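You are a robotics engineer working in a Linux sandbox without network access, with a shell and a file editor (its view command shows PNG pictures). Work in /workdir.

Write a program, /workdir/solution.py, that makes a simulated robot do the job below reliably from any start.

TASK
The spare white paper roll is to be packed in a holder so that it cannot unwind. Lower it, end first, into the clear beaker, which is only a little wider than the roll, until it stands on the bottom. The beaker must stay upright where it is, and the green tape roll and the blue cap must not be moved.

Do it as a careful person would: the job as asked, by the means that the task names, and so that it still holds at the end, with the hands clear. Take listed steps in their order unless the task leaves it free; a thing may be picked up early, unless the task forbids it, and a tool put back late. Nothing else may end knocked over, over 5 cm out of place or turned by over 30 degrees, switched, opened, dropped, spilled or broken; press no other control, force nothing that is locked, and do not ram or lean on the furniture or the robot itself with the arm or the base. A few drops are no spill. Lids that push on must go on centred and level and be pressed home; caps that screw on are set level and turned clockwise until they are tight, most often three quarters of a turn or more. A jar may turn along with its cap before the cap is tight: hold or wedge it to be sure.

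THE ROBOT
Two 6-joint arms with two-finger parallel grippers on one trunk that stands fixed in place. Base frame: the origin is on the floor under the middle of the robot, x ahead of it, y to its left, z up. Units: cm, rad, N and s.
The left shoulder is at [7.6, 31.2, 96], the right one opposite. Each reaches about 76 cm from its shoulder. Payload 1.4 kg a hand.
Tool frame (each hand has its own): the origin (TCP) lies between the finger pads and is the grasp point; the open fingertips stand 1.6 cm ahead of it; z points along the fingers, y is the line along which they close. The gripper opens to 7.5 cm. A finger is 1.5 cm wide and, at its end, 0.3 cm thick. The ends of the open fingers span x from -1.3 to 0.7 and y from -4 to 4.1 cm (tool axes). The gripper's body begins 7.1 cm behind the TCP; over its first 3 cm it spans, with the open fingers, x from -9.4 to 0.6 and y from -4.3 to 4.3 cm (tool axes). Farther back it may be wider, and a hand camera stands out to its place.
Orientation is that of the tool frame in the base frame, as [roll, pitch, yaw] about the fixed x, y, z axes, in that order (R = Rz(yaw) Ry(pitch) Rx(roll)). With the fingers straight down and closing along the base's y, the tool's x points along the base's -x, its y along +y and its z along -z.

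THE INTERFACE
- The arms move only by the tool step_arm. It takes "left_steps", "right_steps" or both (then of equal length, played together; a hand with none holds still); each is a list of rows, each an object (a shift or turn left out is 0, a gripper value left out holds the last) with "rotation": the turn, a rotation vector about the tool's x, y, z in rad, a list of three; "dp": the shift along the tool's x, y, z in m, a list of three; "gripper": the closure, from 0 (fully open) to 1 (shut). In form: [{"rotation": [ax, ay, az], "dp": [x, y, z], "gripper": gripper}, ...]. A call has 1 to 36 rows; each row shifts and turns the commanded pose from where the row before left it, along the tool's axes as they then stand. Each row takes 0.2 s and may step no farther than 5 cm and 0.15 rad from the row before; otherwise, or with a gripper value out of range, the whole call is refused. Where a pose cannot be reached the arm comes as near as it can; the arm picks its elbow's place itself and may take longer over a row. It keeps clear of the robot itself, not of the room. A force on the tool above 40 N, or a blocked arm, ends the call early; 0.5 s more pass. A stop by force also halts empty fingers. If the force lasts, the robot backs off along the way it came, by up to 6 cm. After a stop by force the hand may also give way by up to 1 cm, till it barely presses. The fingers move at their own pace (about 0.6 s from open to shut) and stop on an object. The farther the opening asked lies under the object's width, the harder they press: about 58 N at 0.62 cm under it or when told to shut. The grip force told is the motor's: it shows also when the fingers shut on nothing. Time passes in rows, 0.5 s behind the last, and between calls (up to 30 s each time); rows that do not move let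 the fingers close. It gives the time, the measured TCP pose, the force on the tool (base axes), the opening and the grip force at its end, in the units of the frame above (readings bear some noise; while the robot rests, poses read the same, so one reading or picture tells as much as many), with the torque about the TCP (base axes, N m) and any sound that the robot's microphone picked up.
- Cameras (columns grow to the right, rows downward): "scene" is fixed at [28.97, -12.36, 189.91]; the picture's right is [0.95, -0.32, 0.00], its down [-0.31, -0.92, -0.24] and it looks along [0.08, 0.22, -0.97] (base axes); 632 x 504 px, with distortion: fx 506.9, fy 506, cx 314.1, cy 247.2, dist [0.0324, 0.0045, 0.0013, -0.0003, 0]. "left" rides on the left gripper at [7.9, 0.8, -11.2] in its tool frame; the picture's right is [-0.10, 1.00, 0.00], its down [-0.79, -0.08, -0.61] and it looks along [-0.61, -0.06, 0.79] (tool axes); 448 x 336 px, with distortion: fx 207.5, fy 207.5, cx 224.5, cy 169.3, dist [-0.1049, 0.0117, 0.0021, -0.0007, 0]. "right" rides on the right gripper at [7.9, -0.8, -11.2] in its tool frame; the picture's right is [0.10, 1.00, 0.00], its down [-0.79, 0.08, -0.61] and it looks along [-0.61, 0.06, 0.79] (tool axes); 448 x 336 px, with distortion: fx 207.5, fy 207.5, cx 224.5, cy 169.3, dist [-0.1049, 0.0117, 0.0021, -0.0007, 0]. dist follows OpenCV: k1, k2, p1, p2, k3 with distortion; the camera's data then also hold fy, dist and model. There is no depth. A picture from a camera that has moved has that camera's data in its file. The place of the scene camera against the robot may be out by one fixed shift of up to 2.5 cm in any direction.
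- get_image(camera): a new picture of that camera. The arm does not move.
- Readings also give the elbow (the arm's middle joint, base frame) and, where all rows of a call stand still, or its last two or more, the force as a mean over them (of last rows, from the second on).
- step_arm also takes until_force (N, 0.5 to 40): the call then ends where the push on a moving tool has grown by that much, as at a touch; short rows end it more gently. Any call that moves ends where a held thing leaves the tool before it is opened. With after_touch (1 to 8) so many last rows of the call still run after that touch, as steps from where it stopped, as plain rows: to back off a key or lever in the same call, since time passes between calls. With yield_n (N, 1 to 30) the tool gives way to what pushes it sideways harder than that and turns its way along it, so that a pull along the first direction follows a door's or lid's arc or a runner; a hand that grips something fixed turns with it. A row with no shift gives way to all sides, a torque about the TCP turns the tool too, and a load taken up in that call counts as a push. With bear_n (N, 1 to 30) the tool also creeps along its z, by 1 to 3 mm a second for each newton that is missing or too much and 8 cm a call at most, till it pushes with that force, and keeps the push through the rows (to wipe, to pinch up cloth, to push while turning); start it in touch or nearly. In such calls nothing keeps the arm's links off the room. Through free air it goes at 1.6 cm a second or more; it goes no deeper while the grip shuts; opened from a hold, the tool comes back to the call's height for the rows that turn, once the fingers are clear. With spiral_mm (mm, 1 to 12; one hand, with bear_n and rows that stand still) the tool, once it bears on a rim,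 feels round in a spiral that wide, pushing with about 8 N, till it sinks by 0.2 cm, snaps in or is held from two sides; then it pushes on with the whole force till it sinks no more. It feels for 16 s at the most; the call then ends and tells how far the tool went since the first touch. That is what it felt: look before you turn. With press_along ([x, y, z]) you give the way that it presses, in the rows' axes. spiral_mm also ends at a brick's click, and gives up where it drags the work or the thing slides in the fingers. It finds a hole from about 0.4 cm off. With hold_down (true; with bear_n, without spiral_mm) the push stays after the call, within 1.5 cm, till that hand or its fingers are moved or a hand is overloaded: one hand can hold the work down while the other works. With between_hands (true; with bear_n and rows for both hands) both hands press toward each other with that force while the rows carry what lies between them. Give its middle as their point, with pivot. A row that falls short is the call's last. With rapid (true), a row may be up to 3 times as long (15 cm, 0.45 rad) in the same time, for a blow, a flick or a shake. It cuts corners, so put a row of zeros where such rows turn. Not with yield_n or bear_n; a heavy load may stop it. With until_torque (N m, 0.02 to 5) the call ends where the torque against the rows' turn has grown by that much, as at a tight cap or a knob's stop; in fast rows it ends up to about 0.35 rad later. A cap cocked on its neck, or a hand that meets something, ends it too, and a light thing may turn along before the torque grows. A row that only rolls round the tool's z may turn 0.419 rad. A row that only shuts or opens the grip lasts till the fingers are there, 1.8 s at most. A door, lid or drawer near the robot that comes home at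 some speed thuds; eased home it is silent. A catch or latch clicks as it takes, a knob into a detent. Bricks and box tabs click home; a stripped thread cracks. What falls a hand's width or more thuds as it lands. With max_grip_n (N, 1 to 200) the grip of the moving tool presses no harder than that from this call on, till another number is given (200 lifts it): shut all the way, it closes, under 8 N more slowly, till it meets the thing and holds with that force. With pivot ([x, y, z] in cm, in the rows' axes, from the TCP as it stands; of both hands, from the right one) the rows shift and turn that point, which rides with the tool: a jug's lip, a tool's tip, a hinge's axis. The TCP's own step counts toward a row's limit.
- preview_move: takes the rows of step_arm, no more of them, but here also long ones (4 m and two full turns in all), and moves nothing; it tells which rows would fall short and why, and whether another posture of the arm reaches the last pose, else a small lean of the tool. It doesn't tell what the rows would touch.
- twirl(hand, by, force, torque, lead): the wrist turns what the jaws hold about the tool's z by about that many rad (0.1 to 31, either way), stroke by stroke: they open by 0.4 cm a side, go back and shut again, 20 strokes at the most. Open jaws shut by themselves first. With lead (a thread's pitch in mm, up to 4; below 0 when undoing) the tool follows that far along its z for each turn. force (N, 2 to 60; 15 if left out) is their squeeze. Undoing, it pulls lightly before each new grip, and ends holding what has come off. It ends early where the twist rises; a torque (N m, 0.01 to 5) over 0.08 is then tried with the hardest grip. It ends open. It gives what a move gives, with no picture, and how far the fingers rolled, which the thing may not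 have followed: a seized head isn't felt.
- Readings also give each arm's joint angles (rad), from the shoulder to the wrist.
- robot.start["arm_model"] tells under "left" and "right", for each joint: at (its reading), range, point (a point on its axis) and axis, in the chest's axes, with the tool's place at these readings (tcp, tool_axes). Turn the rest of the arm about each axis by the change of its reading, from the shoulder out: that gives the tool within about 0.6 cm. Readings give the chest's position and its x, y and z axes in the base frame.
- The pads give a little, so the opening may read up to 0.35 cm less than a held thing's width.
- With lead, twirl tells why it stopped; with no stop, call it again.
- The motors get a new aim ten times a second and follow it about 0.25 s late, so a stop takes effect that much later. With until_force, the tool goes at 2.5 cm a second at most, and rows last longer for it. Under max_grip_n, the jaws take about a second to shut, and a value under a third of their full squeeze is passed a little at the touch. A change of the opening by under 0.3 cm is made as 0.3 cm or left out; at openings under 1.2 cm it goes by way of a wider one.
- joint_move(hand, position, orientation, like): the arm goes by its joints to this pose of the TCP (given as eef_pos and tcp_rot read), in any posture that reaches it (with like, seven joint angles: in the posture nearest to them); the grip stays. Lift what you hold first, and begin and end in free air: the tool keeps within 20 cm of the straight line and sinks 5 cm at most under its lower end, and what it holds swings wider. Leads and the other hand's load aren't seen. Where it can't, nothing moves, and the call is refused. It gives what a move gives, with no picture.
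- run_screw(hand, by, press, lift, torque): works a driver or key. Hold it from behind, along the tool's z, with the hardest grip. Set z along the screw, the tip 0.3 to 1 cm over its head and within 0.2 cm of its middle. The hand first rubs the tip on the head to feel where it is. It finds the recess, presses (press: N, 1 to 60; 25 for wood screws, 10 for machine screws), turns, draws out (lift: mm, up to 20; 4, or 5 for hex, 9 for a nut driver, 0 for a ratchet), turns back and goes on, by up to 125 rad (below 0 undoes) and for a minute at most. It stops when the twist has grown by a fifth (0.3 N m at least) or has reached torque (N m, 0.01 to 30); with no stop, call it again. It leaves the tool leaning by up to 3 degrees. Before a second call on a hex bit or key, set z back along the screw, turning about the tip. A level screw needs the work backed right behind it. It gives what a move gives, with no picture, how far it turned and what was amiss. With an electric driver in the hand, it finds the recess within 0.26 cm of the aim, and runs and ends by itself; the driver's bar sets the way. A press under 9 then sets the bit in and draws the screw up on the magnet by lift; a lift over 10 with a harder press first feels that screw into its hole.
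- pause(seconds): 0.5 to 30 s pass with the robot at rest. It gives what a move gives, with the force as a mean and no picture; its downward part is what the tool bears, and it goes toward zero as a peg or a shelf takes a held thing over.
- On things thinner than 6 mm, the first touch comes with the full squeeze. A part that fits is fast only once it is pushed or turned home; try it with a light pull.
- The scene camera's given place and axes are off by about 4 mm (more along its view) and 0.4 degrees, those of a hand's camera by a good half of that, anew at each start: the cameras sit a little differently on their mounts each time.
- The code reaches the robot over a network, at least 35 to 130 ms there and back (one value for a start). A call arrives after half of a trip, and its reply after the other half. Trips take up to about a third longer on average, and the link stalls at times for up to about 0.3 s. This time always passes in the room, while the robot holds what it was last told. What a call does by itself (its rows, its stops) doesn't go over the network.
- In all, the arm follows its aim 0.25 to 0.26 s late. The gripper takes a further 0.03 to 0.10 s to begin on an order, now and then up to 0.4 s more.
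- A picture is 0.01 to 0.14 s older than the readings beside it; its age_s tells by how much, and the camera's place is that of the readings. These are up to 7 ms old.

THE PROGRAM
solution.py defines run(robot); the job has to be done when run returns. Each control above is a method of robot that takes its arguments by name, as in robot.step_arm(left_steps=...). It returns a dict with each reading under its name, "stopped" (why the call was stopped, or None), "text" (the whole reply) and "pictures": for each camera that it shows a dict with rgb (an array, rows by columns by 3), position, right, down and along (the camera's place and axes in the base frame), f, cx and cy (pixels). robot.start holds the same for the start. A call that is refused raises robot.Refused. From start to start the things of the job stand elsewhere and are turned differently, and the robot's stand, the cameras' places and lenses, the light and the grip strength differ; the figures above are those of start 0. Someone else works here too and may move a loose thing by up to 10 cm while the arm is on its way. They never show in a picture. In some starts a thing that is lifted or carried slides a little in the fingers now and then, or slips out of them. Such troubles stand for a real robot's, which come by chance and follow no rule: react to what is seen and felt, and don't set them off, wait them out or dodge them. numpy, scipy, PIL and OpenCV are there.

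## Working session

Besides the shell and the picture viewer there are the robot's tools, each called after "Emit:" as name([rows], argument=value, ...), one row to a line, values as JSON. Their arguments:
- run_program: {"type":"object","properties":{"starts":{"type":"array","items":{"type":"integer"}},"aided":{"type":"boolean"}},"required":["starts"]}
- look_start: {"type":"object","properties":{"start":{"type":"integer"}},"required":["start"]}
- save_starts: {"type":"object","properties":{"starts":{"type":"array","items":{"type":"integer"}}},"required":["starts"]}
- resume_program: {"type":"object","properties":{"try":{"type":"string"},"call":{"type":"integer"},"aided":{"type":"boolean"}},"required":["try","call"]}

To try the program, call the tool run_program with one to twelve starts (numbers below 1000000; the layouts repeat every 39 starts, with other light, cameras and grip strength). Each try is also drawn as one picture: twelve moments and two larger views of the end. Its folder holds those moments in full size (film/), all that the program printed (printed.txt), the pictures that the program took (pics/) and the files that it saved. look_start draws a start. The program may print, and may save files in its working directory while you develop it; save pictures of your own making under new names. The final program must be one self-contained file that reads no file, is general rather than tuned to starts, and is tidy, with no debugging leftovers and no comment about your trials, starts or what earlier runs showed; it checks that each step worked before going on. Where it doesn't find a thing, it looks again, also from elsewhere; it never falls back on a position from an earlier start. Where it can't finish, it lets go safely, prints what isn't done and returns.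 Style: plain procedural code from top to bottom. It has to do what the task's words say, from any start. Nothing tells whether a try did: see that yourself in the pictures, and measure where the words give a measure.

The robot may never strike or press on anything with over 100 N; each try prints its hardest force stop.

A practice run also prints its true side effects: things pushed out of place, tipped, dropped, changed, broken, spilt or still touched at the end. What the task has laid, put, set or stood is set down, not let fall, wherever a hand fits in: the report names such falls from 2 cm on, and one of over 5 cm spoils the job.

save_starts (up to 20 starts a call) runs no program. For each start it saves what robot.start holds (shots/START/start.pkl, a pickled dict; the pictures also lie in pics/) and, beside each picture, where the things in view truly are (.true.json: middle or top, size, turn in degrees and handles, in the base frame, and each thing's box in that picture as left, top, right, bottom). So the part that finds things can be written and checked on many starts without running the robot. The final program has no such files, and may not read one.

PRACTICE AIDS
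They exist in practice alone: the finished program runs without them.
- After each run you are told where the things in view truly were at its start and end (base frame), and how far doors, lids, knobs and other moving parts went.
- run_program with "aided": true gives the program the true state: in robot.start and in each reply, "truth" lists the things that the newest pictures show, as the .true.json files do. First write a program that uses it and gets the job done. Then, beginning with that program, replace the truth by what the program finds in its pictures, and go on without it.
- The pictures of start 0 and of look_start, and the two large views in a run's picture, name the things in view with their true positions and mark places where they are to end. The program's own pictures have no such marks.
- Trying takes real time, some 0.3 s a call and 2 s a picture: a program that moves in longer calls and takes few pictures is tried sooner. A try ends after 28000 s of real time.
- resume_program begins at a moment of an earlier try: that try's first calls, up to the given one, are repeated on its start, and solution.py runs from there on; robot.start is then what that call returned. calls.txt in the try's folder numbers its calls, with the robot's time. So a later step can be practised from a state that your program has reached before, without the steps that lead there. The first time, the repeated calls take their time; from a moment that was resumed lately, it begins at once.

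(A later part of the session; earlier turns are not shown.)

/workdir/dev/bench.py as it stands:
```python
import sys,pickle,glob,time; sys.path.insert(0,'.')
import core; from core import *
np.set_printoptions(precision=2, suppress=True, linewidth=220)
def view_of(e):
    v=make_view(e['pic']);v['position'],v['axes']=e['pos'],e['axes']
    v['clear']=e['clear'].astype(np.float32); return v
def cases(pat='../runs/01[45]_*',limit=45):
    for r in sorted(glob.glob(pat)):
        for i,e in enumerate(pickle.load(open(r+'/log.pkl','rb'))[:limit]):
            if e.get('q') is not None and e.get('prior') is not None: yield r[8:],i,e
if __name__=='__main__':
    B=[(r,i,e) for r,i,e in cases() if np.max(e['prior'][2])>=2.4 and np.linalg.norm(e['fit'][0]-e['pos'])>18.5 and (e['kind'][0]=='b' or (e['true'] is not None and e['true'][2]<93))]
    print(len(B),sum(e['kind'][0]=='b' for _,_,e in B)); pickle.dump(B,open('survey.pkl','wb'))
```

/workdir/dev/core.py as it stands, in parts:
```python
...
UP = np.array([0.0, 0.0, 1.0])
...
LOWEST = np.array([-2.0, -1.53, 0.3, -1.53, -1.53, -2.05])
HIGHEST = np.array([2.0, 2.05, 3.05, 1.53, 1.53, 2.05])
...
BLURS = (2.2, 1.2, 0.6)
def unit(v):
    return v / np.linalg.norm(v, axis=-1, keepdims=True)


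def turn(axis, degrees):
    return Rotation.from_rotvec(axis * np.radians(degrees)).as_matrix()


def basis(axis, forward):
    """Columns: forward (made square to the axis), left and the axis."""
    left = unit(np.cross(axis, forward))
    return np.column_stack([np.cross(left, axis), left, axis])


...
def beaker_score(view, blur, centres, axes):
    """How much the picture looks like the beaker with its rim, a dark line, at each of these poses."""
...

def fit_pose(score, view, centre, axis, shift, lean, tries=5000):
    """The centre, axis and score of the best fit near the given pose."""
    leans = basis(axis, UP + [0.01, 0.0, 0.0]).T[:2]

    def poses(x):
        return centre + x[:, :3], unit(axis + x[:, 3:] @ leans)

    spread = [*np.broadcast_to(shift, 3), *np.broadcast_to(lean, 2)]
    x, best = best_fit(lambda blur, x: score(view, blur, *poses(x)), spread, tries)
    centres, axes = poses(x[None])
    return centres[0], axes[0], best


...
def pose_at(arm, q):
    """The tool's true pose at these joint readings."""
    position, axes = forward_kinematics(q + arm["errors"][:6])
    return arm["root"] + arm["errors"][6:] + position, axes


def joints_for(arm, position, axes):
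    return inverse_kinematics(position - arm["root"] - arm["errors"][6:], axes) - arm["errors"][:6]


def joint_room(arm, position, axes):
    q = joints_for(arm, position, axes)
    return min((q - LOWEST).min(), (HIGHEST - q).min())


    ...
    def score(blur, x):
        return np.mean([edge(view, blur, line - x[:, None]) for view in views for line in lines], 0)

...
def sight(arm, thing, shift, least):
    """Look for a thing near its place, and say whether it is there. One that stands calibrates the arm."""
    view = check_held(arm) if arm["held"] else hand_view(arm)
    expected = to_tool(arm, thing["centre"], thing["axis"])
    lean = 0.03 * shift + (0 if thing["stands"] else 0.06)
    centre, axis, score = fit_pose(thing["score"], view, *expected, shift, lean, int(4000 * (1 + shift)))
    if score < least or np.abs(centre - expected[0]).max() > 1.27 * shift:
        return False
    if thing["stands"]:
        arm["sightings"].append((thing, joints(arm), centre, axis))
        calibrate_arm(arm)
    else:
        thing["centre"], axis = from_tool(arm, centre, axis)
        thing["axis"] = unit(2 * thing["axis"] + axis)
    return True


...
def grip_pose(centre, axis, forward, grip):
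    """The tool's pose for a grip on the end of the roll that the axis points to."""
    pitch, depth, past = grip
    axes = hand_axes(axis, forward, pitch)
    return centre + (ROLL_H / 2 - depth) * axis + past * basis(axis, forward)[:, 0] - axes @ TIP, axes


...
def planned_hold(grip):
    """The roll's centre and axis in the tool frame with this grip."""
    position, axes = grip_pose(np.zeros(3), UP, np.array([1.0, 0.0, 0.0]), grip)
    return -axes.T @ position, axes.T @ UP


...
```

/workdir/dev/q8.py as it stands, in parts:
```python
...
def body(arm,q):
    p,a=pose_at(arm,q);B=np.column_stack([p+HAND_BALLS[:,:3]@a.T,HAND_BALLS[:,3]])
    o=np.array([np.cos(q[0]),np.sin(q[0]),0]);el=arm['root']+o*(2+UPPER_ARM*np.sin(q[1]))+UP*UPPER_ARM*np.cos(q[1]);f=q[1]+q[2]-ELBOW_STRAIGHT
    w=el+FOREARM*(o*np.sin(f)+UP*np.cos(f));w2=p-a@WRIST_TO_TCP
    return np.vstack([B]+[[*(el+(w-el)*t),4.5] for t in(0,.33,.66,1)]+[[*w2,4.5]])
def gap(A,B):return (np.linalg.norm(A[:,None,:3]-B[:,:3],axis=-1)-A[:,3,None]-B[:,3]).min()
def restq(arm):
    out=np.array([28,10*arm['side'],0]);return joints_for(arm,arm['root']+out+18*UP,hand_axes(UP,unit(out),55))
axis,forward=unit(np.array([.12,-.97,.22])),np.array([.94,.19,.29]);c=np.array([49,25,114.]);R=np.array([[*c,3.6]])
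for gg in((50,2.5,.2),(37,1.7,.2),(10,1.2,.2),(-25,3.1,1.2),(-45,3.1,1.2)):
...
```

View /workdir/dev/m.png

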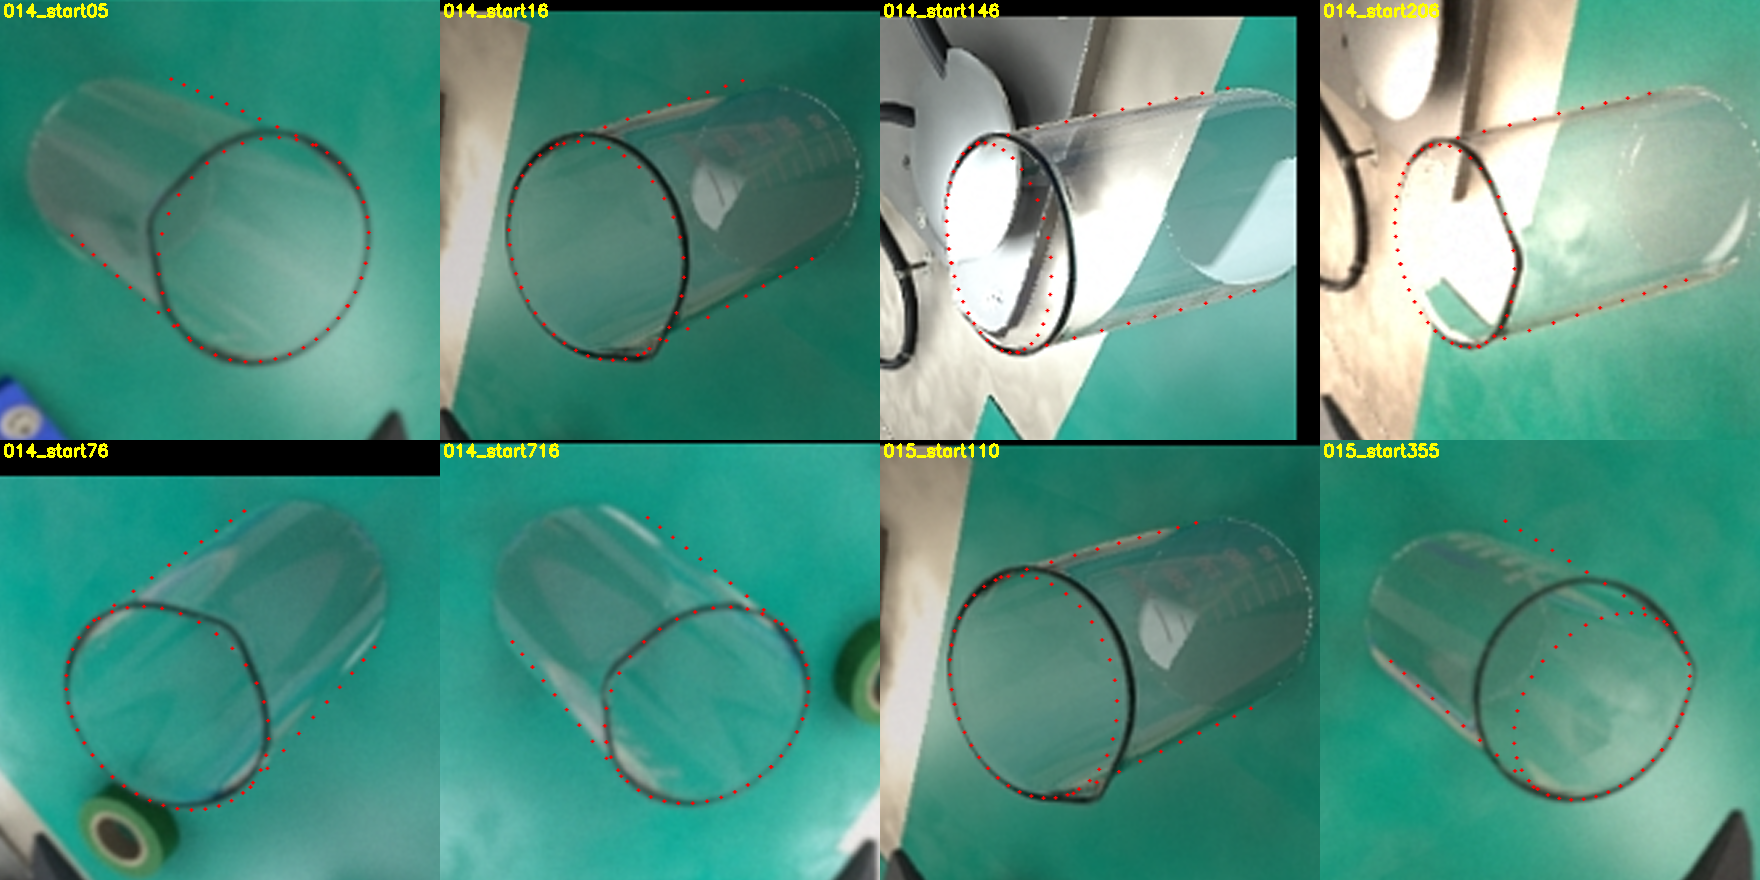

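```bash
cd /workdir/dev; cat > b4.py <<'E'
from bench import *
B=pickle.load(open('survey.pkl','rb')); ref={**pickle.load(open('ref0.pkl','rb')),**pickle.load(open('ref1.pkl','rb'))}
H=[('014_start0', 5), ('014_start1', 6), ('014_start14', 6), ('014_start20', 6),('014_start20', 5), ('014_start27', 6),  ('014_start6', 6), ('014_start7', 6), ('014_start7', 16), ('015_start1', 10), ('015_start10', 5), ('015_start25', 6),('015_start35',5),('015_start25',5)]
def make(sizes,rounds,F,pull,frac=3,jit=.004):
  def best_fit(score, spread, tries):
    rng = np.random.default_rng(0)
    spread = np.array(spread, float)
    def rated(blur, x):
        return score(blur, x) - 0.05 * ((x / spread) ** 2).sum(1) - (np.abs(x) > 1.3 * spread).any(1)
    x = rng.uniform(-1, 1, (tries, len(spread))) * spread
    for blur, size, n in zip(BLURS, sizes, rounds):
        s = np.concatenate([rated(blur, part) for part in np.array_split(x, len(x) // 2000 + 1)])
        keep = np.argsort(-s)[:size]
        x, s = x[keep], s[keep]
        for _ in range(n):
            lead = np.argsort(-s)[rng.integers(size // frac, size=size)]
            a, b = rng.integers(size, size=(2, size))
            trial = (x + rng.uniform(*pull, (size, 1)) * (x[lead] - x) + rng.uniform(*F, (size, 1)) * (x[a] - x[b])
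                     + rng.normal(0, jit * blur, x.shape) * spread)
            t = rated(blur, trial)
            x[t > s], s[t > s] = trial[t > s], t[t > s]
    return x[s.argmax()], s.max()
  return best_fit
V={'old':(make((200,120,60),(12,18,25),(.1,.7),(0,.8)),24000),
   'long':(make((200,120,60),(50,30,25),(.1,.7),(0,.8)),12000),
   'longF':(make((200,120,60),(50,30,25),(.2,1),(0,1)),12000),
   'big':(make((300,120,60),(60,25,25),(.1,.7),(0,1),10),12000),
   'greedy':(make((200,120,60),(50,30,25),(.1,.8),(.3,1),10),12000),
   'nojit':(make((200,120,60),(50,30,25),(.1,.8),(0,1),5,.001),12000),
}
views={n:view_of(e) for n,(r,i,e) in enumerate(B) if (r,i) in H}
if __name__=='__main__':
  for name in sys.argv[1:]:
    core.best_fit,tr=V[name]; rng=np.random.default_rng(1); bad=[]; t0=time.time(); N=0
    for n,v in views.items():
        r,i,e=B[n]
        for k in range(4):
            c=ref[n][0]+rng.uniform(-2.5,2.5,3); a=unit(ref[n][1]+rng.normal(0,.04,3))
            g=fit_pose(beaker_score,v,c,a,5,.15,tr); s=beaker_score(v,.6,g[0][None],g[1][None])[0]; N+=1
            if ref[n][2]-s>.12: bad.append((r,i,round(float(ref[n][2]-s),2)))
    print(name,'%d/%d'%(len(bad),N),'%.1fs'%((time.time()-t0)/N),bad,flush=True)
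E
export OMP_NUM_THREADS=1; time (python3 b4.py old long longF & python3 b4.py big greedy nojit; wait)
```

```text
old 26/56 1.6s [('014_start0', 5, 0.24), ('014_start0', 5, 0.33), ('014_start14', 6, 0.95), ('014_start14', 6, 0.94), ('014_start14', 6, 1.33), ('014_start14', 6, 1.32), ('014_start20', 6, 0.79), ('014_start20', 6, 0.82), ('014_start20', 6, 0.82), ('014_start27', 6, 0.23), ('014_start27', 6, 0.46), ('014_start6', 6, 1.28), ('014_start6', 6, 0.44), ('014_start6', 6, 0.33), ('014_start6', 6, 1.27), ('014_start7', 6, 0.6), ('014_start7', 6, 0.47), ('014_start7', 6, 0.33), ('014_start7', 6, 0.58), ('014_start7', 16, 0.39), ('014_start7', 16, 0.46), ('014_start7', 16, 0.7), ('015_start1', 10, 0.78), ('015_start1', 10, 0.51), ('015_start25', 5, 0.72), ('015_start25', 5, 0.13)]
big 24/56 1.9s [('014_start1', 6, 1.33), ('014_start14', 6, 1.34), ('014_start14', 6, 1.38), ('014_start14', 6, 1.37), ('014_start14', 6, 1.35), ('014_start20', 5, 0.22), ('014_start20', 5, 0.22), ('014_start20', 6, 0.79), ('014_start20', 6, 0.17), ('014_start20', 6, 0.79), ('014_start20', 6, 0.81), ('014_start27', 6, 1.02), ('014_start6', 6, 1.26), ('014_start6', 6, 1.19), ('014_start6', 6, 0.81), ('014_start7', 6, 0.65), ('014_start7', 6, 0.23), ('014_start7', 6, 0.5), ('014_start7', 6, 0.65), ('014_start7', 16, 0.76), ('014_start7', 16, 0.73), ('014_start7', 16, 0.3), ('015_start1', 10, 1.24), ('015_start1', 10, 1.25)]
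long 24/56 1.5s [('014_start0', 5, 0.17), ('014_start1', 6, 0.84), ('014_start14', 6, 1.33), ('014_start14', 6, 0.74), ('014_start14', 6, 1.33), ('014_start14', 6, 1.33), ('014_start20', 6, 0.77), ('014_start20', 6, 0.82), ('014_start20', 6, 0.83), ('014_start27', 6, 0.2), ('014_start6', 6, 1.26), ('014_start6', 6, 1.14), ('014_start6', 6, 1.08), ('014_start6', 6, 0.68), ('014_start7', 6, 0.43), ('014_start7', 6, 0.41), ('014_start7', 6, 0.51), ('014_start7', 6, 0.55), ('014_start7', 16, 0.59), ('014_start7', 16, 0.43), ('014_start7', 16, 0.64), ('015_start1', 10, 1.25), ('015_start25', 5, 0.93), ('015_start25', 5, 0.95)]
greedy 28/56 1.5s [('014_start1', 6, 0.87), ('014_start14', 6, 1.38), ('014_start14', 6, 1.38), ('014_start14', 6, 1.36), ('014_start14', 6, 1.38), ('014_start20', 5, 0.22), ('014_start20', 5, 0.22), ('014_start20', 5, 0.22), ('014_start20', 6, 0.79), ('014_start20', 6, 0.93), ('014_start20', 6, 0.85), ('014_start20', 6, 0.83), ('014_start27', 6, 0.58), ('014_start6', 6, 1.26), ('014_start6', 6, 1.27), ('014_start6', 6, 1.26), ('014_start6', 6, 1.26), ('014_start7', 6, 0.65), ('014_start7', 6, 0.65), ('014_start7', 6, 0.5), ('014_start7', 6, 0.65), ('014_start7', 16, 0.7), ('014_start7', 16, 0.77), ('014_start7', 16, 0.7), ('014_start7', 16, 0.7), ('015_start1', 10, 1.04), ('015_start1', 10, 1.31), ('015_start25', 5, 1.01)]
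longF 25/56 1.5s [('014_start1', 6, 1.13), ('014_start14', 6, 1.34), ('014_start14', 6, 1.33), ('014_start14', 6, 1.35), ('014_start14', 6, 1.33), ('014_start20', 6, 0.77), ('014_start20', 6, 0.75), ('014_start20', 6, 0.82), ('014_start27', 6, 0.16), ('014_start27', 6, 1.02), ('014_start6', 6, 1.26), ('014_start6', 6, 1.22), ('014_start6', 6, 0.69), ('014_start6', 6, 1.26), ('014_start7', 6, 0.66), ('014_start7', 6, 0.65), ('014_start7', 6, 0.5), ('014_start7', 6, 0.33), ('014_start7', 16, 0.7), ('014_start7', 16, 0.71), ('014_start7', 16, 0.29), ('014_start7', 16, 0.7), ('015_start1', 10, 0.87), ('015_start1', 10, 1.24), ('015_start25', 5, 0.85)]
nojit 26/56 1.5s [('014_start1', 6, 0.41), ('014_start14', 6, 1.37), ('014_start14', 6, 1.39), ('014_start14', 6, 1.44), ('014_start14', 6, 1.42), ('014_start20', 5, 0.22), ('014_start20', 5, 0.22), ('014_start20', 5, 0.22), ('014_start20', 6, 0.95), ('014_start20', 6, 0.47), ('014_start20', 6, 0.86), ('014_start20', 6, 0.83), ('014_start6', 6, 1.26), ('014_start6', 6, 1.13), ('014_start6', 6, 0.95), ('014_start6', 6, 1.27), ('014_start7', 6, 0.65), ('014_start7', 6, 0.66), ('014_start7', 6, 0.5), ('014_start7', 6, 0.66), ('014_start7', 16, 0.7), ('014_start7', 16, 0.85), ('014_start7', 16, 0.74), ('015_start1', 10, 1.17), ('015_start1', 10, 1.24), ('015_start25', 5, 1.39)]
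real	4m36.532s
user	8m33.388s
sys	0m16.669s
```

```bash
cd /workdir/dev; cat > b5.py <<'E'
import sys; names=sys.argv[1:]; sys.argv=sys.argv[:1]
from b4 import *
def make2(plan,sc=(.03,.6),F=(.1,.7),pull=(0,.8)):
  def best_fit(score, spread, tries):
    rng = np.random.default_rng(0)
    spread = np.array(spread, float)
    def rated(blur, x):
        return score(blur, x) - 0.05 * ((x / spread) ** 2).sum(1) - (np.abs(x) > 1.3 * spread).any(1)
    x = rng.uniform(-1, 1, (tries, len(spread))) * spread
    for blur, size, n, hop in plan:
        if hop:
            m=int(tries*hop); x=np.vstack([x[s.argmax()], x[rng.integers(len(x),size=m)]+rng.normal(0,1,(m,len(spread)))*np.minimum(spread*.6,sc[0])*rng.uniform(sc[1],1,(m,1))])
        s = np.concatenate([rated(blur, part) for part in np.array_split(x, len(x) // 2000 + 1)])
        keep = np.argsort(-s)[:size]
        x, s = x[keep], s[keep]
        for _ in range(n):
            lead = np.argsort(-s)[rng.integers(size // 3, size=size)]
            a, b = rng.integers(size, size=(2, size))
            trial = (x + rng.uniform(*pull, (size, 1)) * (x[lead] - x) + rng.uniform(*F, (size, 1)) * (x[a] - x[b])
                     + rng.normal(0, .004 * blur, x.shape) * spread)
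            t = rated(blur, trial)
            x[t > s], s[t > s] = trial[t > s], t[t > s]
    return x[s.argmax()], s.max()
  return best_fit
old=V['old'][0]
def plain(c,a,v,tr=12000): return fit_pose(beaker_score,v,c,a,5,.15,tr)
def restart(n,sh,tr):
    def f(c,a,v):
        g=plain(c,a,v,tr)
        for _ in range(n): g=max(g,fit_pose(beaker_score,v,g[0],a,sh,.15,tr),key=lambda z:z[2])
        return g
    return f
W={'r1_1.2':(old,restart(1,1.2,10000)),'r2_1.0':(old,restart(2,1.0,8000)),'r1_0.8':(old,restart(1,.8,10000)),
   'hop':(make2([(2.2,200,10,0),(2.2,100,12,1),(1.2,100,18,.5),(.6,60,25,0)],(.5,.3)),plain),
   'hop2':(make2([(2.2,200,10,0),(1.2,100,18,1),(.6,60,25,0)],(.4,.3)),plain),
   'hop3':(make2([(2.2,200,6,0),(2.2,100,6,.6),(1.2,100,18,.6),(.6,60,25,.2)],(.35,.5)),plain)}
for name in names:
    core.best_fit,f=W[name]; rng=np.random.default_rng(1); bad=[]; t0=time.time(); N=0
    for n,v in views.items():
        r,i,e=B[n]
        for k in range(4):
            c=ref[n][0]+rng.uniform(-2.5,2.5,3); a=unit(ref[n][1]+rng.normal(0,.04,3))
            g=f(c,a,v); s=beaker_score(v,.6,g[0][None],g[1][None])[0]; N+=1
            if ref[n][2]-s>.12: bad.append((r,i,round(float(ref[n][2]-s),2),(g[0]-ref[n][0]).round(1).tolist(),round(float(np.linalg.norm(g[1]-ref[n][1])),2),round(float(np.linalg.norm(a-ref[n][1])),2)))
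    print(name,'%d/%d'%(len(bad),N),'%.1fs'%((time.time()-t0)/N),bad,flush=True)
E
export OMP_NUM_THREADS=1; time (python3 b5.py r1_1.2 r2_1.0 r1_0.8 & python3 b5.py hop hop2 hop3; wait)
```

```text
r1_1.2 9/56 1.8s [('014_start14', 6, 1.32, [-3.0, -2.8, 4.1], 0.18, 0.05), ('014_start14', 6, 0.72, [-0.4, 0.5, 0.8], 0.07, 0.02), ('014_start20', 6, 0.79, [-0.5, -2.9, 6.0], 0.03, 0.04), ('014_start20', 6, 0.83, [0.1, -3.8, 3.8], 0.07, 0.04), ('014_start7', 6, 0.65, [-2.2, -2.5, -0.6], 0.1, 0.01), ('014_start7', 6, 0.13, [-0.0, 0.1, 0.1], 0.02, 0.07), ('014_start7', 6, 0.63, [-2.0, -2.7, -1.1], 0.15, 0.05), ('014_start7', 16, 0.3, [-0.8, -0.1, 1.1], 0.18, 0.06), ('015_start1', 10, 0.29, [0.0, -0.2, -0.4], 0.03, 0.04)]
hop 14/56 1.9s [('014_start1', 6, 0.2, [-0.0, 0.1, 0.3], 0.03, 0.07), ('014_start14', 6, 1.33, [-3.0, -2.9, 4.0], 0.17, 0.05), ('014_start14', 6, 0.82, [-0.0, 0.2, 0.4], 0.02, 0.02), ('014_start14', 6, 1.33, [-2.9, -2.9, 3.9], 0.17, 0.05), ('014_start14', 6, 1.32, [-2.9, -2.9, 3.9], 0.17, 0.02), ('014_start20', 6, 0.77, [-1.1, -2.3, 7.5], 0.05, 0.04), ('014_start20', 6, 0.76, [0.7, -4.6, 2.1], 0.14, 0.04), ('014_start20', 6, 0.82, [0.2, -3.8, 3.8], 0.06, 0.04), ('014_start6', 6, 1.27, [-2.2, -5.7, 4.3], 0.11, 0.05), ('014_start6', 6, 0.96, [0.1, 0.7, 1.0], 0.1, 0.08), ('014_start6', 6, 0.73, [-0.1, 0.0, -0.1], 0.01, 0.03), ('014_start7', 6, 0.5, [-1.6, -8.0, -1.9], 0.06, 0.13), ('014_start7', 16, 0.3, [-0.7, -0.1, 1.1], 0.17, 0.06), ('015_start1', 10, 1.24, [-1.8, -6.4, 2.8], 0.04, 0.04)]
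hop2 8/56 1.5s [('014_start14', 6, 0.32, [-0.0, 0.1, 0.2], 0.03, 0.02), ('014_start14', 6, 1.03, [-0.1, 0.2, 0.3], 0.07, 0.05), ('014_start14', 6, 0.91, [-0.1, 0.7, 1.4], 0.04, 0.02), ('014_start20', 6, 0.5, [-0.2, 0.3, 0.5], 0.06, 0.04), ('014_start6', 6, 0.19, [-0.0, 0.1, 0.3], 0.03, 0.05), ('014_start7', 6, 0.23, [0.0, -0.1, -0.1], 0.04, 0.13), ('014_start7', 6, 0.4, [-0.7, 0.1, 1.0], 0.17, 0.05), ('015_start1', 10, 0.48, [0.0, -0.0, -0.2], 0.02, 0.04)]
r2_1.0 9/56 2.3s [('014_start14', 6, 1.32, [-2.9, -2.9, 3.9], 0.17, 0.05), ('014_start20', 6, 0.79, [-0.5, -2.9, 6.0], 0.03, 0.04), ('014_start20', 6, 0.83, [0.2, -3.8, 3.8], 0.07, 0.04), ('014_start6', 6, 0.82, [0.0, 2.1, 2.5], 0.22, 0.08), ('014_start7', 6, 0.63, [-2.0, -2.7, -1.0], 0.15, 0.01), ('014_start7', 6, 0.39, [-0.7, 0.1, 1.0], 0.17, 0.07), ('014_start7', 6, 0.5, [-1.6, -8.0, -1.9], 0.07, 0.13), ('014_start7', 16, 0.29, [-1.0, -0.1, 1.5], 0.22, 0.06), ('014_start7', 16, 0.7, [-1.9, 4.2, -2.9], 0.1, 0.04)]
hop3 10/56 1.8s [('014_start0', 5, 0.28, [-0.1, 0.0, -0.0], 0.06, 0.06), ('014_start14', 6, 1.33, [-2.9, -2.9, 3.9], 0.17, 0.05), ('014_start14', 6, 1.33, [-3.0, -2.8, 4.1], 0.17, 0.02), ('014_start20', 6, 0.79, [-0.5, -2.9, 6.0], 0.03, 0.04), ('014_start20', 6, 0.82, [0.2, -3.8, 3.8], 0.06, 0.04), ('014_start6', 6, 1.28, [-2.0, -5.8, 3.8], 0.1, 0.05), ('014_start6', 6, 0.87, [0.0, 0.6, 0.7], 0.11, 0.08), ('014_start6', 6, 0.62, [0.1, -0.2, -0.3], 0.02, 0.03), ('014_start7', 6, 0.4, [-0.7, 0.1, 1.0], 0.17, 0.07), ('014_start7', 16, 0.7, [-2.0, 4.1, -2.8], 0.09, 0.04)]
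r1_0.8 9/56 1.8s [('014_start14', 6, 1.32, [-2.9, -2.9, 3.9], 0.17, 0.05), ('014_start14', 6, 0.94, [-0.5, 0.7, 1.1], 0.05, 0.02), ('014_start20', 6, 0.79, [-0.5, -2.9, 6.0], 0.03, 0.04), ('014_start20', 6, 0.83, [0.2, -3.8, 3.8], 0.07, 0.04), ('014_start7', 6, 0.65, [-2.2, -2.5, -0.6], 0.1, 0.01), ('014_start7', 6, 0.23, [0.0, 0.1, 0.0], 0.03, 0.07), ('014_start7', 6, 0.65, [-1.8, -2.8, -1.2], 0.13, 0.05), ('014_start7', 16, 0.37, [-0.8, -0.2, 1.1], 0.15, 0.06), ('015_start1', 10, 0.66, [0.1, -0.4, -0.9], 0.06, 0.04)]
real	5m29.888s
user	9m46.896s
sys	0m24.771s
```

```bash
cd /workdir/dev; cat > b6.py <<'E'
import sys; names=sys.argv[1:]; sys.argv=sys.argv[:1]
from b4 import *
def make3(plan,tri=True,F=(.1,.7),pull=(0,.8)):
  def best_fit(score, spread, tries):
    rng = np.random.default_rng(0)
    spread = np.array(spread, float)
    def rated(blur, x):
        return score(blur, x) - 0.05 * ((x / spread) ** 2).sum(1) - (np.abs(x) > 1.3 * spread).any(1)
    x = np.zeros((1,len(spread)))
    for blur, size, n, share, width in plan:
        m=int(tries*share)
        x=np.vstack([x, x[rng.integers(len(x),size=m)]+rng.triangular(-1.3,0,1.3,(m,len(spread)))*np.minimum(spread,width)])
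        s = np.concatenate([rated(blur, part) for part in np.array_split(x, len(x) // 2000 + 1)])
        keep = np.argsort(-s)[:size]
        x, s = x[keep], s[keep]
        for _ in range(n):
            lead = np.argsort(-s)[rng.integers(size // 3, size=size)]
            a, b = rng.integers(size, size=(2, size))
            trial = (x + rng.uniform(*pull, (size, 1)) * (x[lead] - x) + rng.uniform(*F, (size, 1)) * (x[a] - x[b]))
            t = rated(blur, trial)
            x[t > s], s[t > s] = trial[t > s], t[t > s]
    return x[s.argmax()], s.max()
  return best_fit
W={'a':make3([(2.2,200,5,1,9),(1.2,100,12,1,.6),(1.2,60,15,.5,.4),(.6,60,30,.1,.1)]),
   'b':make3([(1.2,200,8,1.5,9),(1.2,100,15,1,.6),(.6,60,35,.3,.2)]),
   'c':make3([(2.2,300,0,1,9),(1.2,100,15,1,.6),(1.2,60,15,.5,.5),(.6,60,30,.1,.1)]),
   'd':make3([(1.2,100,0,1,9),(1.2,60,0,.7,.8),(1.2,60,20,.7,.4),(.6,60,30,.2,.15)]),
   'e':make3([(2.2,100,0,1,9),(1.2,60,0,.7,.8),(1.2,60,20,.7,.4),(.6,60,30,.2,.15)]),
   'f':make3([(2.2,200,10,1,9),(1.2,100,20,1,.7),(.6,60,35,.5,.25)]),
}
for name in names:
    core.best_fit=W[name]; rng=np.random.default_rng(1); bad=[]; t0=time.time(); N=0
    for n,v in views.items():
        r,i,e=B[n]
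        for k in range(4):
            c=ref[n][0]+rng.uniform(-2.5,2.5,3); a=unit(ref[n][1]+rng.normal(0,.04,3))
            g=fit_pose(beaker_score,v,c,a,5,.15,12000); s=beaker_score(v,.6,g[0][None],g[1][None])[0]; N+=1
            if ref[n][2]-s>.12: bad.append((r[4:],i,round(float(ref[n][2]-s),2),round(float(np.linalg.norm(g[0]-ref[n][0])),1),round(float(np.linalg.norm(g[1]-ref[n][1])),2)))
    print(name,'%d/%d'%(len(bad),N),'%.1fs'%((time.time()-t0)/N),bad,flush=True)
E
export OMP_NUM_THREADS=1; time (python3 b6.py a b c & python3 b6.py d e f; wait)
```

```text
d 0/56 1.8s []
a 0/56 1.9s []
e 0/56 1.7s []
b 0/56 2.0s []
f 0/56 1.9s []
c 0/56 1.8s []
real	5m23.954s
user	9m44.873s
sys	0m32.917s
```

```bash
cd /workdir/dev; python3 - <<'E'
s=open('core.py').read()
a=s.index('def best_fit('); b=s.index('def fit_pose(')
s=s[:a]+'''def best_fit(score, spread, tries):
    """The numbers within about +-spread that score best, found on ever sharper pictures, and their score."""
    rng = np.random.default_rng(0)
    spread = np.array(spread, float)

    def rated(blur, x):
        return score(blur, x) - 0.05 * ((x / spread) ** 2).sum(1) - (np.abs(x) > 1.3 * spread).any(1)

    x = np.zeros((1, len(spread)))
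    for blur, width, size, rounds in zip(BLURS, (np.inf, 0.7, 0.25), (200, 100, 60), (10, 20, 35)):
        scatter = rng.triangular(-1.3, 0, 1.3, (tries, len(spread))) * np.minimum(spread, width)
        x = np.vstack([x, x[rng.integers(len(x), size=tries)] + scatter])
        s = np.concatenate([rated(blur, part) for part in np.array_split(x, len(x) // 2000 + 1)])
        keep = np.argsort(-s)[:size]
        x, s = x[keep], s[keep]
        for _ in range(rounds):
            lead = np.argsort(-s)[rng.integers(size // 3, size=size)]
            a, b = rng.integers(size, size=(2, size))
            pull, stride = rng.uniform(0, 0.8, (size, 1)), rng.uniform(0.1, 0.7, (size, 1))
            trial = x + pull * (x[lead] - x) + stride * (x[a] - x[b])
            t = rated(blur, trial)
            x[t > s], s[t > s] = trial[t > s], t[t > s]
    return x[s.argmax()], s.max()


'''+s[b:]
s=s.replace("shift, lean, tries=5000)","shift, lean, tries=3000)").replace("int(4000 * (1 + shift))","int(2000 * (1 + shift))")
open('core.py','w').write(s)
E
cat > b7.py <<'E'
from bench import *
part=int(sys.argv[1]); N=0;t0=time.time(); better=worse=0
for n,(r,i,e) in enumerate(cases(limit=30)):
    if n%2!=part: continue
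    v=view_of(e); sc=getattr(core,e['kind']); c,a,sh,le=e['prior']
    g=fit_pose(sc,v,c,a,sh,le,int(2000*(1+sh)) if np.isscalar(sh) else 3000)
    s0,s1=[sc(v,.6,f[0][None],f[1][None])[0] for f in (e['fit'],g)]; N+=1
    better+=s1-s0>.05; worse+=s0-s1>.05
    if abs(s1-s0)>.08 or np.linalg.norm(g[0]-e['fit'][0])>.3: print(r,i,e['kind'][:4],'held' if e['held'] else '',np.max(sh),'%.2f -> %.2f'%(s0,s1),g[0]-e['fit'][0],g[1]-e['fit'][1],flush=True)
print(N,better,worse,(time.time()-t0)/N)
E
export OMP_NUM_THREADS=1; time (python3 b7.py 0 & python3 b7.py 1; wait)
```

```text
014_start14 12 roll held 1.2 2.01 -> 1.92 [0.01 0.   0.02] [ 0.02  0.01 -0.02]
014_start14 20 beak held 0.8 1.10 -> 1.19 [0.02 0.02 0.01] [-0.    0.01  0.  ]
014_start20 5 beak  5 2.22 -> 2.61 [ 0.66  1.16 -1.76] [-0.03 -0.    0.05]
014_start20 18 roll held 1.2 1.93 -> 1.85 [ 0.   -0.01  0.  ] [ 0.    0.01 -0.02]
014_start27 23 roll held 1.2 1.38 -> 1.28 [-0.03  0.01 -0.14] [ 0.03 -0.   -0.04]
014_start28 13 roll  3 1.22 -> 1.24 [ 0.2  -0.04 -0.29] [-0.   -0.01  0.05]
014_start28 20 beak held 0.8 0.92 -> 1.00 [ 0.02 -0.01  0.05] [-0.   -0.01  0.01]
014_start6 20 beak held 0.8 1.20 -> 1.32 [-0.05 -0.02  0.08] [ 0.   -0.01 -0.  ]
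014_start7 16 beak  5 1.13 -> 1.62 [ 0.47 -0.18 -0.44] [ 0.14 -0.02 -0.11]
014_start7 29 roll held 1.2 1.68 -> 1.79 [-0.01 -0.01 -0.12] [ 0.02  0.03 -0.02]
014_start8 10 roll held 1.2 1.07 -> 1.26 [0.01 0.   0.18] [-0.01 -0.01  0.01]
014_start8 12 roll held 1.2 1.58 -> 1.49 [0.04 0.01 0.05] [-0.03 -0.01  0.03]
015_start1 13 roll  0.7 1.28 -> 1.42 [-0.03 -0.    0.24] [-0.   -0.01  0.  ]
015_start10 5 beak  5 1.67 -> 2.28 [ 0.69 -0.02 -1.  ] [ 0.16 -0.03 -0.12]
015_start20 17 roll  3.5 1.06 -> 1.07 [ 0.18 -0.02 -0.31] [-0.    0.01  0.05]
015_start20 16 roll held 1.2 1.56 -> 1.85 [-0.    0.02 -0.6 ] [ 0.1 -0.  -0.1]
015_start20 28 roll held 1.2 1.21 -> 1.34 [0.26 0.01 0.13] [ 0.06  0.01 -0.09]
015_start25 5 beak  5 1.91 -> 2.72 [ 0.6   0.09 -0.83] [ 0.14 -0.02 -0.1 ]
015_start35 5 beak  5 1.63 -> 2.04 [ 0.95  0.18 -0.97] [ 0.23  0.03 -0.09]
015_start35 19 roll  1.5 2.13 -> 2.17 [-0.29 -0.26  0.46] [ 0.08  0.   -0.03]
160 13 3 1.510341151058674
160 10 4 1.561887502670288
real	4m11.339s
user	8m0.286s
sys	0m6.687s
```

```bash
cd /workdir/dev; cat > q18.py <<'E'
import sys;sys.path.insert(0,'.')
src=open('q8.py').read().split("axis,forward=")[0].replace("'dev'","'.'"); exec(src)
ts=np.linspace(0,1,40)
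def clipq(q): return np.clip(q,LOWEST,HIGHEST)
for name,(c,axis,fw,tw),GG,TG in (("face",([53,-10,117],unit(np.array([.27,-.82,-.5])),np.array([.49,.57,-.66]),0),((58,2.5,.2),(50,2.5,.2),(41,2.2,.2),(36,1.7,.2)),((2,1.05,-.3),(20,1.2,.2),(32,1.2,.2),(40,2.2,.2))),
     ("gen",([52,24,113],unit(np.array([.12,-.97,.22])),np.array([.94,.19,.29]),105),((32,1.7,.2),(10,1.2,.2),(-25,3.1,1.2),(-45,3.1,1.2)),((45,2.2,.2),))):
  c=np.array(c,float);R=np.array([[*c,3.6]]); print(name)
  for gg in GG:
    h=planned_hold(gg);h=(h[0],h[1]*np.sign(gg[0]));ax=basis(-axis,turn(axis,tw)@-fw)@basis(h[1],UP).T;gp=c-ax@h[0];gq=joints_for(G,gp,ax)
    p,a=grip_pose(c,axis,fw,TG[0]);tq=joints_for(T,p,a)
    print(' giver',gg,end=' ')
    for e,d in((0,5),(0,7),(3,4),(2,6)):
        P=gp-e*axis-d*ax[:,2];q2=clipq(joints_for(G,P,ax))
        print((e,d),'room %.2f gap %.1f'%(joint_room(G,P,ax),min(gap(body(G,q2+(restq(G)-q2)*t),np.vstack([body(T,tq),R])) for t in ts)),end=' | ')
    print()
  h=planned_hold(GG[1]);ax=basis(-axis,turn(axis,tw)@-fw)@basis(h[1],UP).T;gq=joints_for(G,c-ax@h[0],ax)
  for tg in TG:
    p,a=grip_pose(c,axis,fw,tg); print(' taker',tg,end=' ')
    for e,d in((0,6),(0,8),(2,6),(2,7),(4,6)):
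        P=p+e*axis-d*a[:,2];sq=clipq(joints_for(T,P,a))
        print((e,d),'room %.2f gap %.1f/%.1f'%(joint_room(T,P,a),*(lambda g:(min(g),g[-1]))([gap(body(T,restq(T)+(sq-restq(T))*t),np.vstack([body(G,gq),R])) for t in ts])),end=' | ')
    print()
E
python3 q18.py
```

```text
face
 giver (58, 2.5, 0.2) (0, 5) room 0.30 gap 2.6 | (0, 7) room 0.26 gap 4.4 | (3, 4) room 0.27 gap 4.3 | (2, 6) room 0.25 gap 5.1 | 
 giver (50, 2.5, 0.2) (0, 5) room 0.19 gap 2.6 | (0, 7) room 0.15 gap 4.3 | (3, 4) room 0.17 gap 4.1 | (2, 6) room 0.14 gap 5.0 | 
 giver (41, 2.2, 0.2) (0, 5) room 0.17 gap 2.7 | (0, 7) room 0.08 gap 4.5 | (3, 4) room 0.16 gap 4.2 | (2, 6) room 0.04 gap 5.1 | 
 giver (36, 1.7, 0.2) (0, 5) room -0.05 gap 2.9 | (0, 7) room -0.14 gap 4.4 | (3, 4) room -0.13 gap 4.0 | (2, 6) room -0.18 gap 4.8 | 
 taker (2, 1.05, -0.3) (0, 6) room 0.21 gap 3.9/3.9 | (0, 8) room 0.11 gap 5.7/5.7 | (2, 6) room 0.22 gap 4.7/4.7 | (2, 7) room 0.17 gap 5.5/5.5 | (4, 6) room 0.23 gap 5.9/5.9 | 
 taker (20, 1.2, 0.2) (0, 6) room 0.36 gap 3.9/3.9 | (0, 8) room 0.25 gap 5.6/5.6 | (2, 6) room 0.32 gap 5.1/5.1 | (2, 7) room 0.26 gap 5.9/5.9 | (4, 6) room 0.28 gap 6.6/6.6 | 
 taker (32, 1.2, 0.2) (0, 6) room 0.30 gap 4.1/4.1 | (0, 8) room 0.20 gap 5.9/5.9 | (2, 6) room 0.28 gap 5.6/5.6 | (2, 7) room 0.18 gap 6.4/6.4 | (4, 6) room 0.16 gap 7.2/7.2 | 
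 taker (40, 2.2, 0.2) (0, 6) room 0.17 gap 3.6/3.6 | (0, 8) room 0.12 gap 5.4/5.4 | (2, 6) room 0.16 gap 5.0/5.0 | (2, 7) room 0.05 gap 5.9/5.9 | (4, 6) room -0.04 gap 6.6/6.7 | 
gen
 giver (32, 1.7, 0.2) (0, 5) room 0.30 gap 2.8 | (0, 7) room 0.20 gap 4.3 | (3, 4) room 0.27 gap 3.8 | (2, 6) room 0.19 gap 4.6 | 
 giver (10, 1.2, 0.2) (0, 5) room 0.22 gap 2.8 | (0, 7) room 0.14 gap 4.5 | (3, 4) room 0.25 gap 3.9 | (2, 6) room 0.17 gap 4.7 | 
 giver (-25, 3.1, 1.2) (0, 5) room 0.29 gap 1.6 | (0, 7) room 0.20 gap 3.3 | (3, 4) room 0.31 gap 2.5 | (2, 6) room 0.23 gap 3.4 | 
 giver (-45, 3.1, 1.2) (0, 5) room 0.34 gap 1.9 | (0, 7) room 0.21 gap 3.6 | (3, 4) room 0.27 gap 3.3 | (2, 6) room 0.18 gap 4.1 | 
 taker (45, 2.2, 0.2) (0, 6) room 0.84 gap 3.6/3.6 | (0, 8) room 0.84 gap 5.4/5.4 | (2, 6) room 0.83 gap 5.2/5.2 | (2, 7) room 0.83 gap 6.0/6.0 | (4, 6) room 0.83 gap 6.8/6.8 | 
```

```bash
cd /workdir; grep -n -B6 -A6 "stopped" runs/015_*/out.txt | cut -c1-220 | head -60; grep -n -i -B2 -A2 "block" runs/015_*/calls.txt | head -20
```

```text
runs/015_start20/out.txt-354-  fit#147 right roll s=1.23 at [ 52.02  25.86 114.37] moved [-0.28  0.69 -0.1 ] daxis [-0.04 -0.01 -0.  ] err [0.82 0.16 0.24]
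runs/015_start20/out.txt-355-  opening 6 5.96
runs/015_start20/out.txt-356-  opening 0 5.35
runs/015_start20/out.txt-357-  fit#148 right roll s=1.30 at [ 52.42  25.28 114.64] moved [ 0.42 -0.58  0.22] daxis [0.21 0.09 0.06] err [ 1.22 -0.42  0.51]
runs/015_start20/out.txt-358-  held right [2.38 0.01 2.16] pitch -10.8 depth 1.16 w 5.35 t 1846.2
runs/015_start20/out.txt-359-  opening 7.5 7.46
runs/015_start20/out.txt:360:   !! stopped stopped in row 10 (left hand): the arm was blocked; the commanded pose is now the measured one
runs/015_start20/out.txt:361:Trouble: the left arm was stopped: stopped in row 10 (left hand): the arm was blocked; the commanded pose is now the measured one.
runs/015_start20/out.txt-362-== withdraw 1852.9 
runs/015_start20/out.txt-363-  opening 7.5 7.46
runs/015_start20/out.txt-364-  scan#150 beaker_score [80.64 -7.76 99.5 ] [ 0. -0.  1.] s=1.37 err [ 0.66 -0.25 -0.  ]
runs/015_start20/out.txt-365-== survey 1890.0 
runs/015_start20/out.txt-366-  fit#151 right roll s=1.50 at [ 70.57  -3.98 111.79] moved [-0.63  0.65 -0.2 ] daxis [-0.22 -0.09  0.08] err [ 1.47 -0.08 -1.64]
runs/015_start20/out.txt-367-  held right [3.25 0.01 1.85] pitch 3.8 depth 0.14 w 5.35 t 1909.6
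```

```bash
cd /workdir; grep -n "held left" runs/015_start20/out.txt | tail -4 | cut -c1-150; grep -nE "^ *[0-9]+.*(184[0-9]|185[0-9])\.[0-9]" runs/015_start20/calls.txt | head -20; head -3 runs/015_start20/calls.txt; python3 - <<'E'
import pickle,sys,numpy as np
sys.path.insert(0,'dev'); from core import *
np.set_printoptions(precision=2,suppress=True)
L=pickle.load(open('runs/015_start20/log.pkl','rb'))
for i in range(138,149):
    e=L[i]
    if e.get('q') is not None: print(i,e['cam'],e['q'])
e=[e for e in L[:148] if e['cam']=='left' and e.get('q') is not None][-1]
arm={"root":np.array([6,30,96.]),"errors":e['errors']}
p,a=pose_at(arm,e['q'])
for d in (0,2.8,5,7): print(d,joints_for(arm,p-d*a[:,2],a))
E
```

```text
340:  held left [ 1.54 -0.05  1.81] pitch 38.3 depth 1.94 w 5.37 t 1789.8
393:  held left [ 1.54 -0.02  1.7 ] pitch 35.8 depth 1.98 w 5.39 t 2040.6
396:  held left [1.58 0.   1.66] pitch 35.8 depth 1.98 w 5.39 t 2056.9
399:  held left [ 1.52 -0.04  1.82] pitch 38.3 depth 1.95 w 5.39 t 2073.7
602:602 1840.2 s step_arm
603:603 1841.3 s step_arm
604:604 1842.2 s step_arm
605:605 1842.2 s get_image
606:606 1844.6 s step_arm
607:607 1846.2 s step_arm
608:608 1846.2 s get_image
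609:609 1848.4 s step_arm
610:610 1850.4 s step_arm
611:611 1852.9 s step_arm
612:612 1853.6 s step_arm
613:613 1854.5 s step_arm
614:614 1855.5 s step_arm
615:615 1856.2 s joint_move
1 1.6 s step_arm
2 2.4 s joint_move
3 5.9 s step_arm
138 left [-0.75  0.88  1.03 -0.56 -0.18 -1.37]
139 left [-0.75  0.88  1.03 -0.56 -0.18 -1.37]
140 left [ 0.28  0.33  1.3   0.98 -0.87 -1.52]
141 right [ 0.97  0.53  1.9  -1.16 -0.64  1.17]
142 right [ 1.01  0.75  1.47 -0.97 -0.67  1.15]
143 right [ 0.97  0.8   1.32 -0.83 -0.63  1.16]
144 right [ 0.94  0.89  1.11 -0.72 -0.6   1.17]
145 right [ 0.92  0.86  1.16 -0.72 -0.57  1.2 ]
146 right [ 0.91  0.83  1.21 -0.72 -0.54  1.21]
147 right [ 0.91  0.84  1.17 -0.68 -0.51  1.21]
148 right [ 0.91  0.84  1.17 -0.68 -0.51  1.21]
0 [ 0.28  0.33  1.3   0.98 -0.87 -1.52]
2.8 [ 0.33  0.32  1.23  1.11 -0.9  -1.44]
5 [ 0.38  0.33  1.17  1.23 -0.91 -1.37]
7 [ 0.42  0.35  1.09  1.34 -0.93 -1.31]
```

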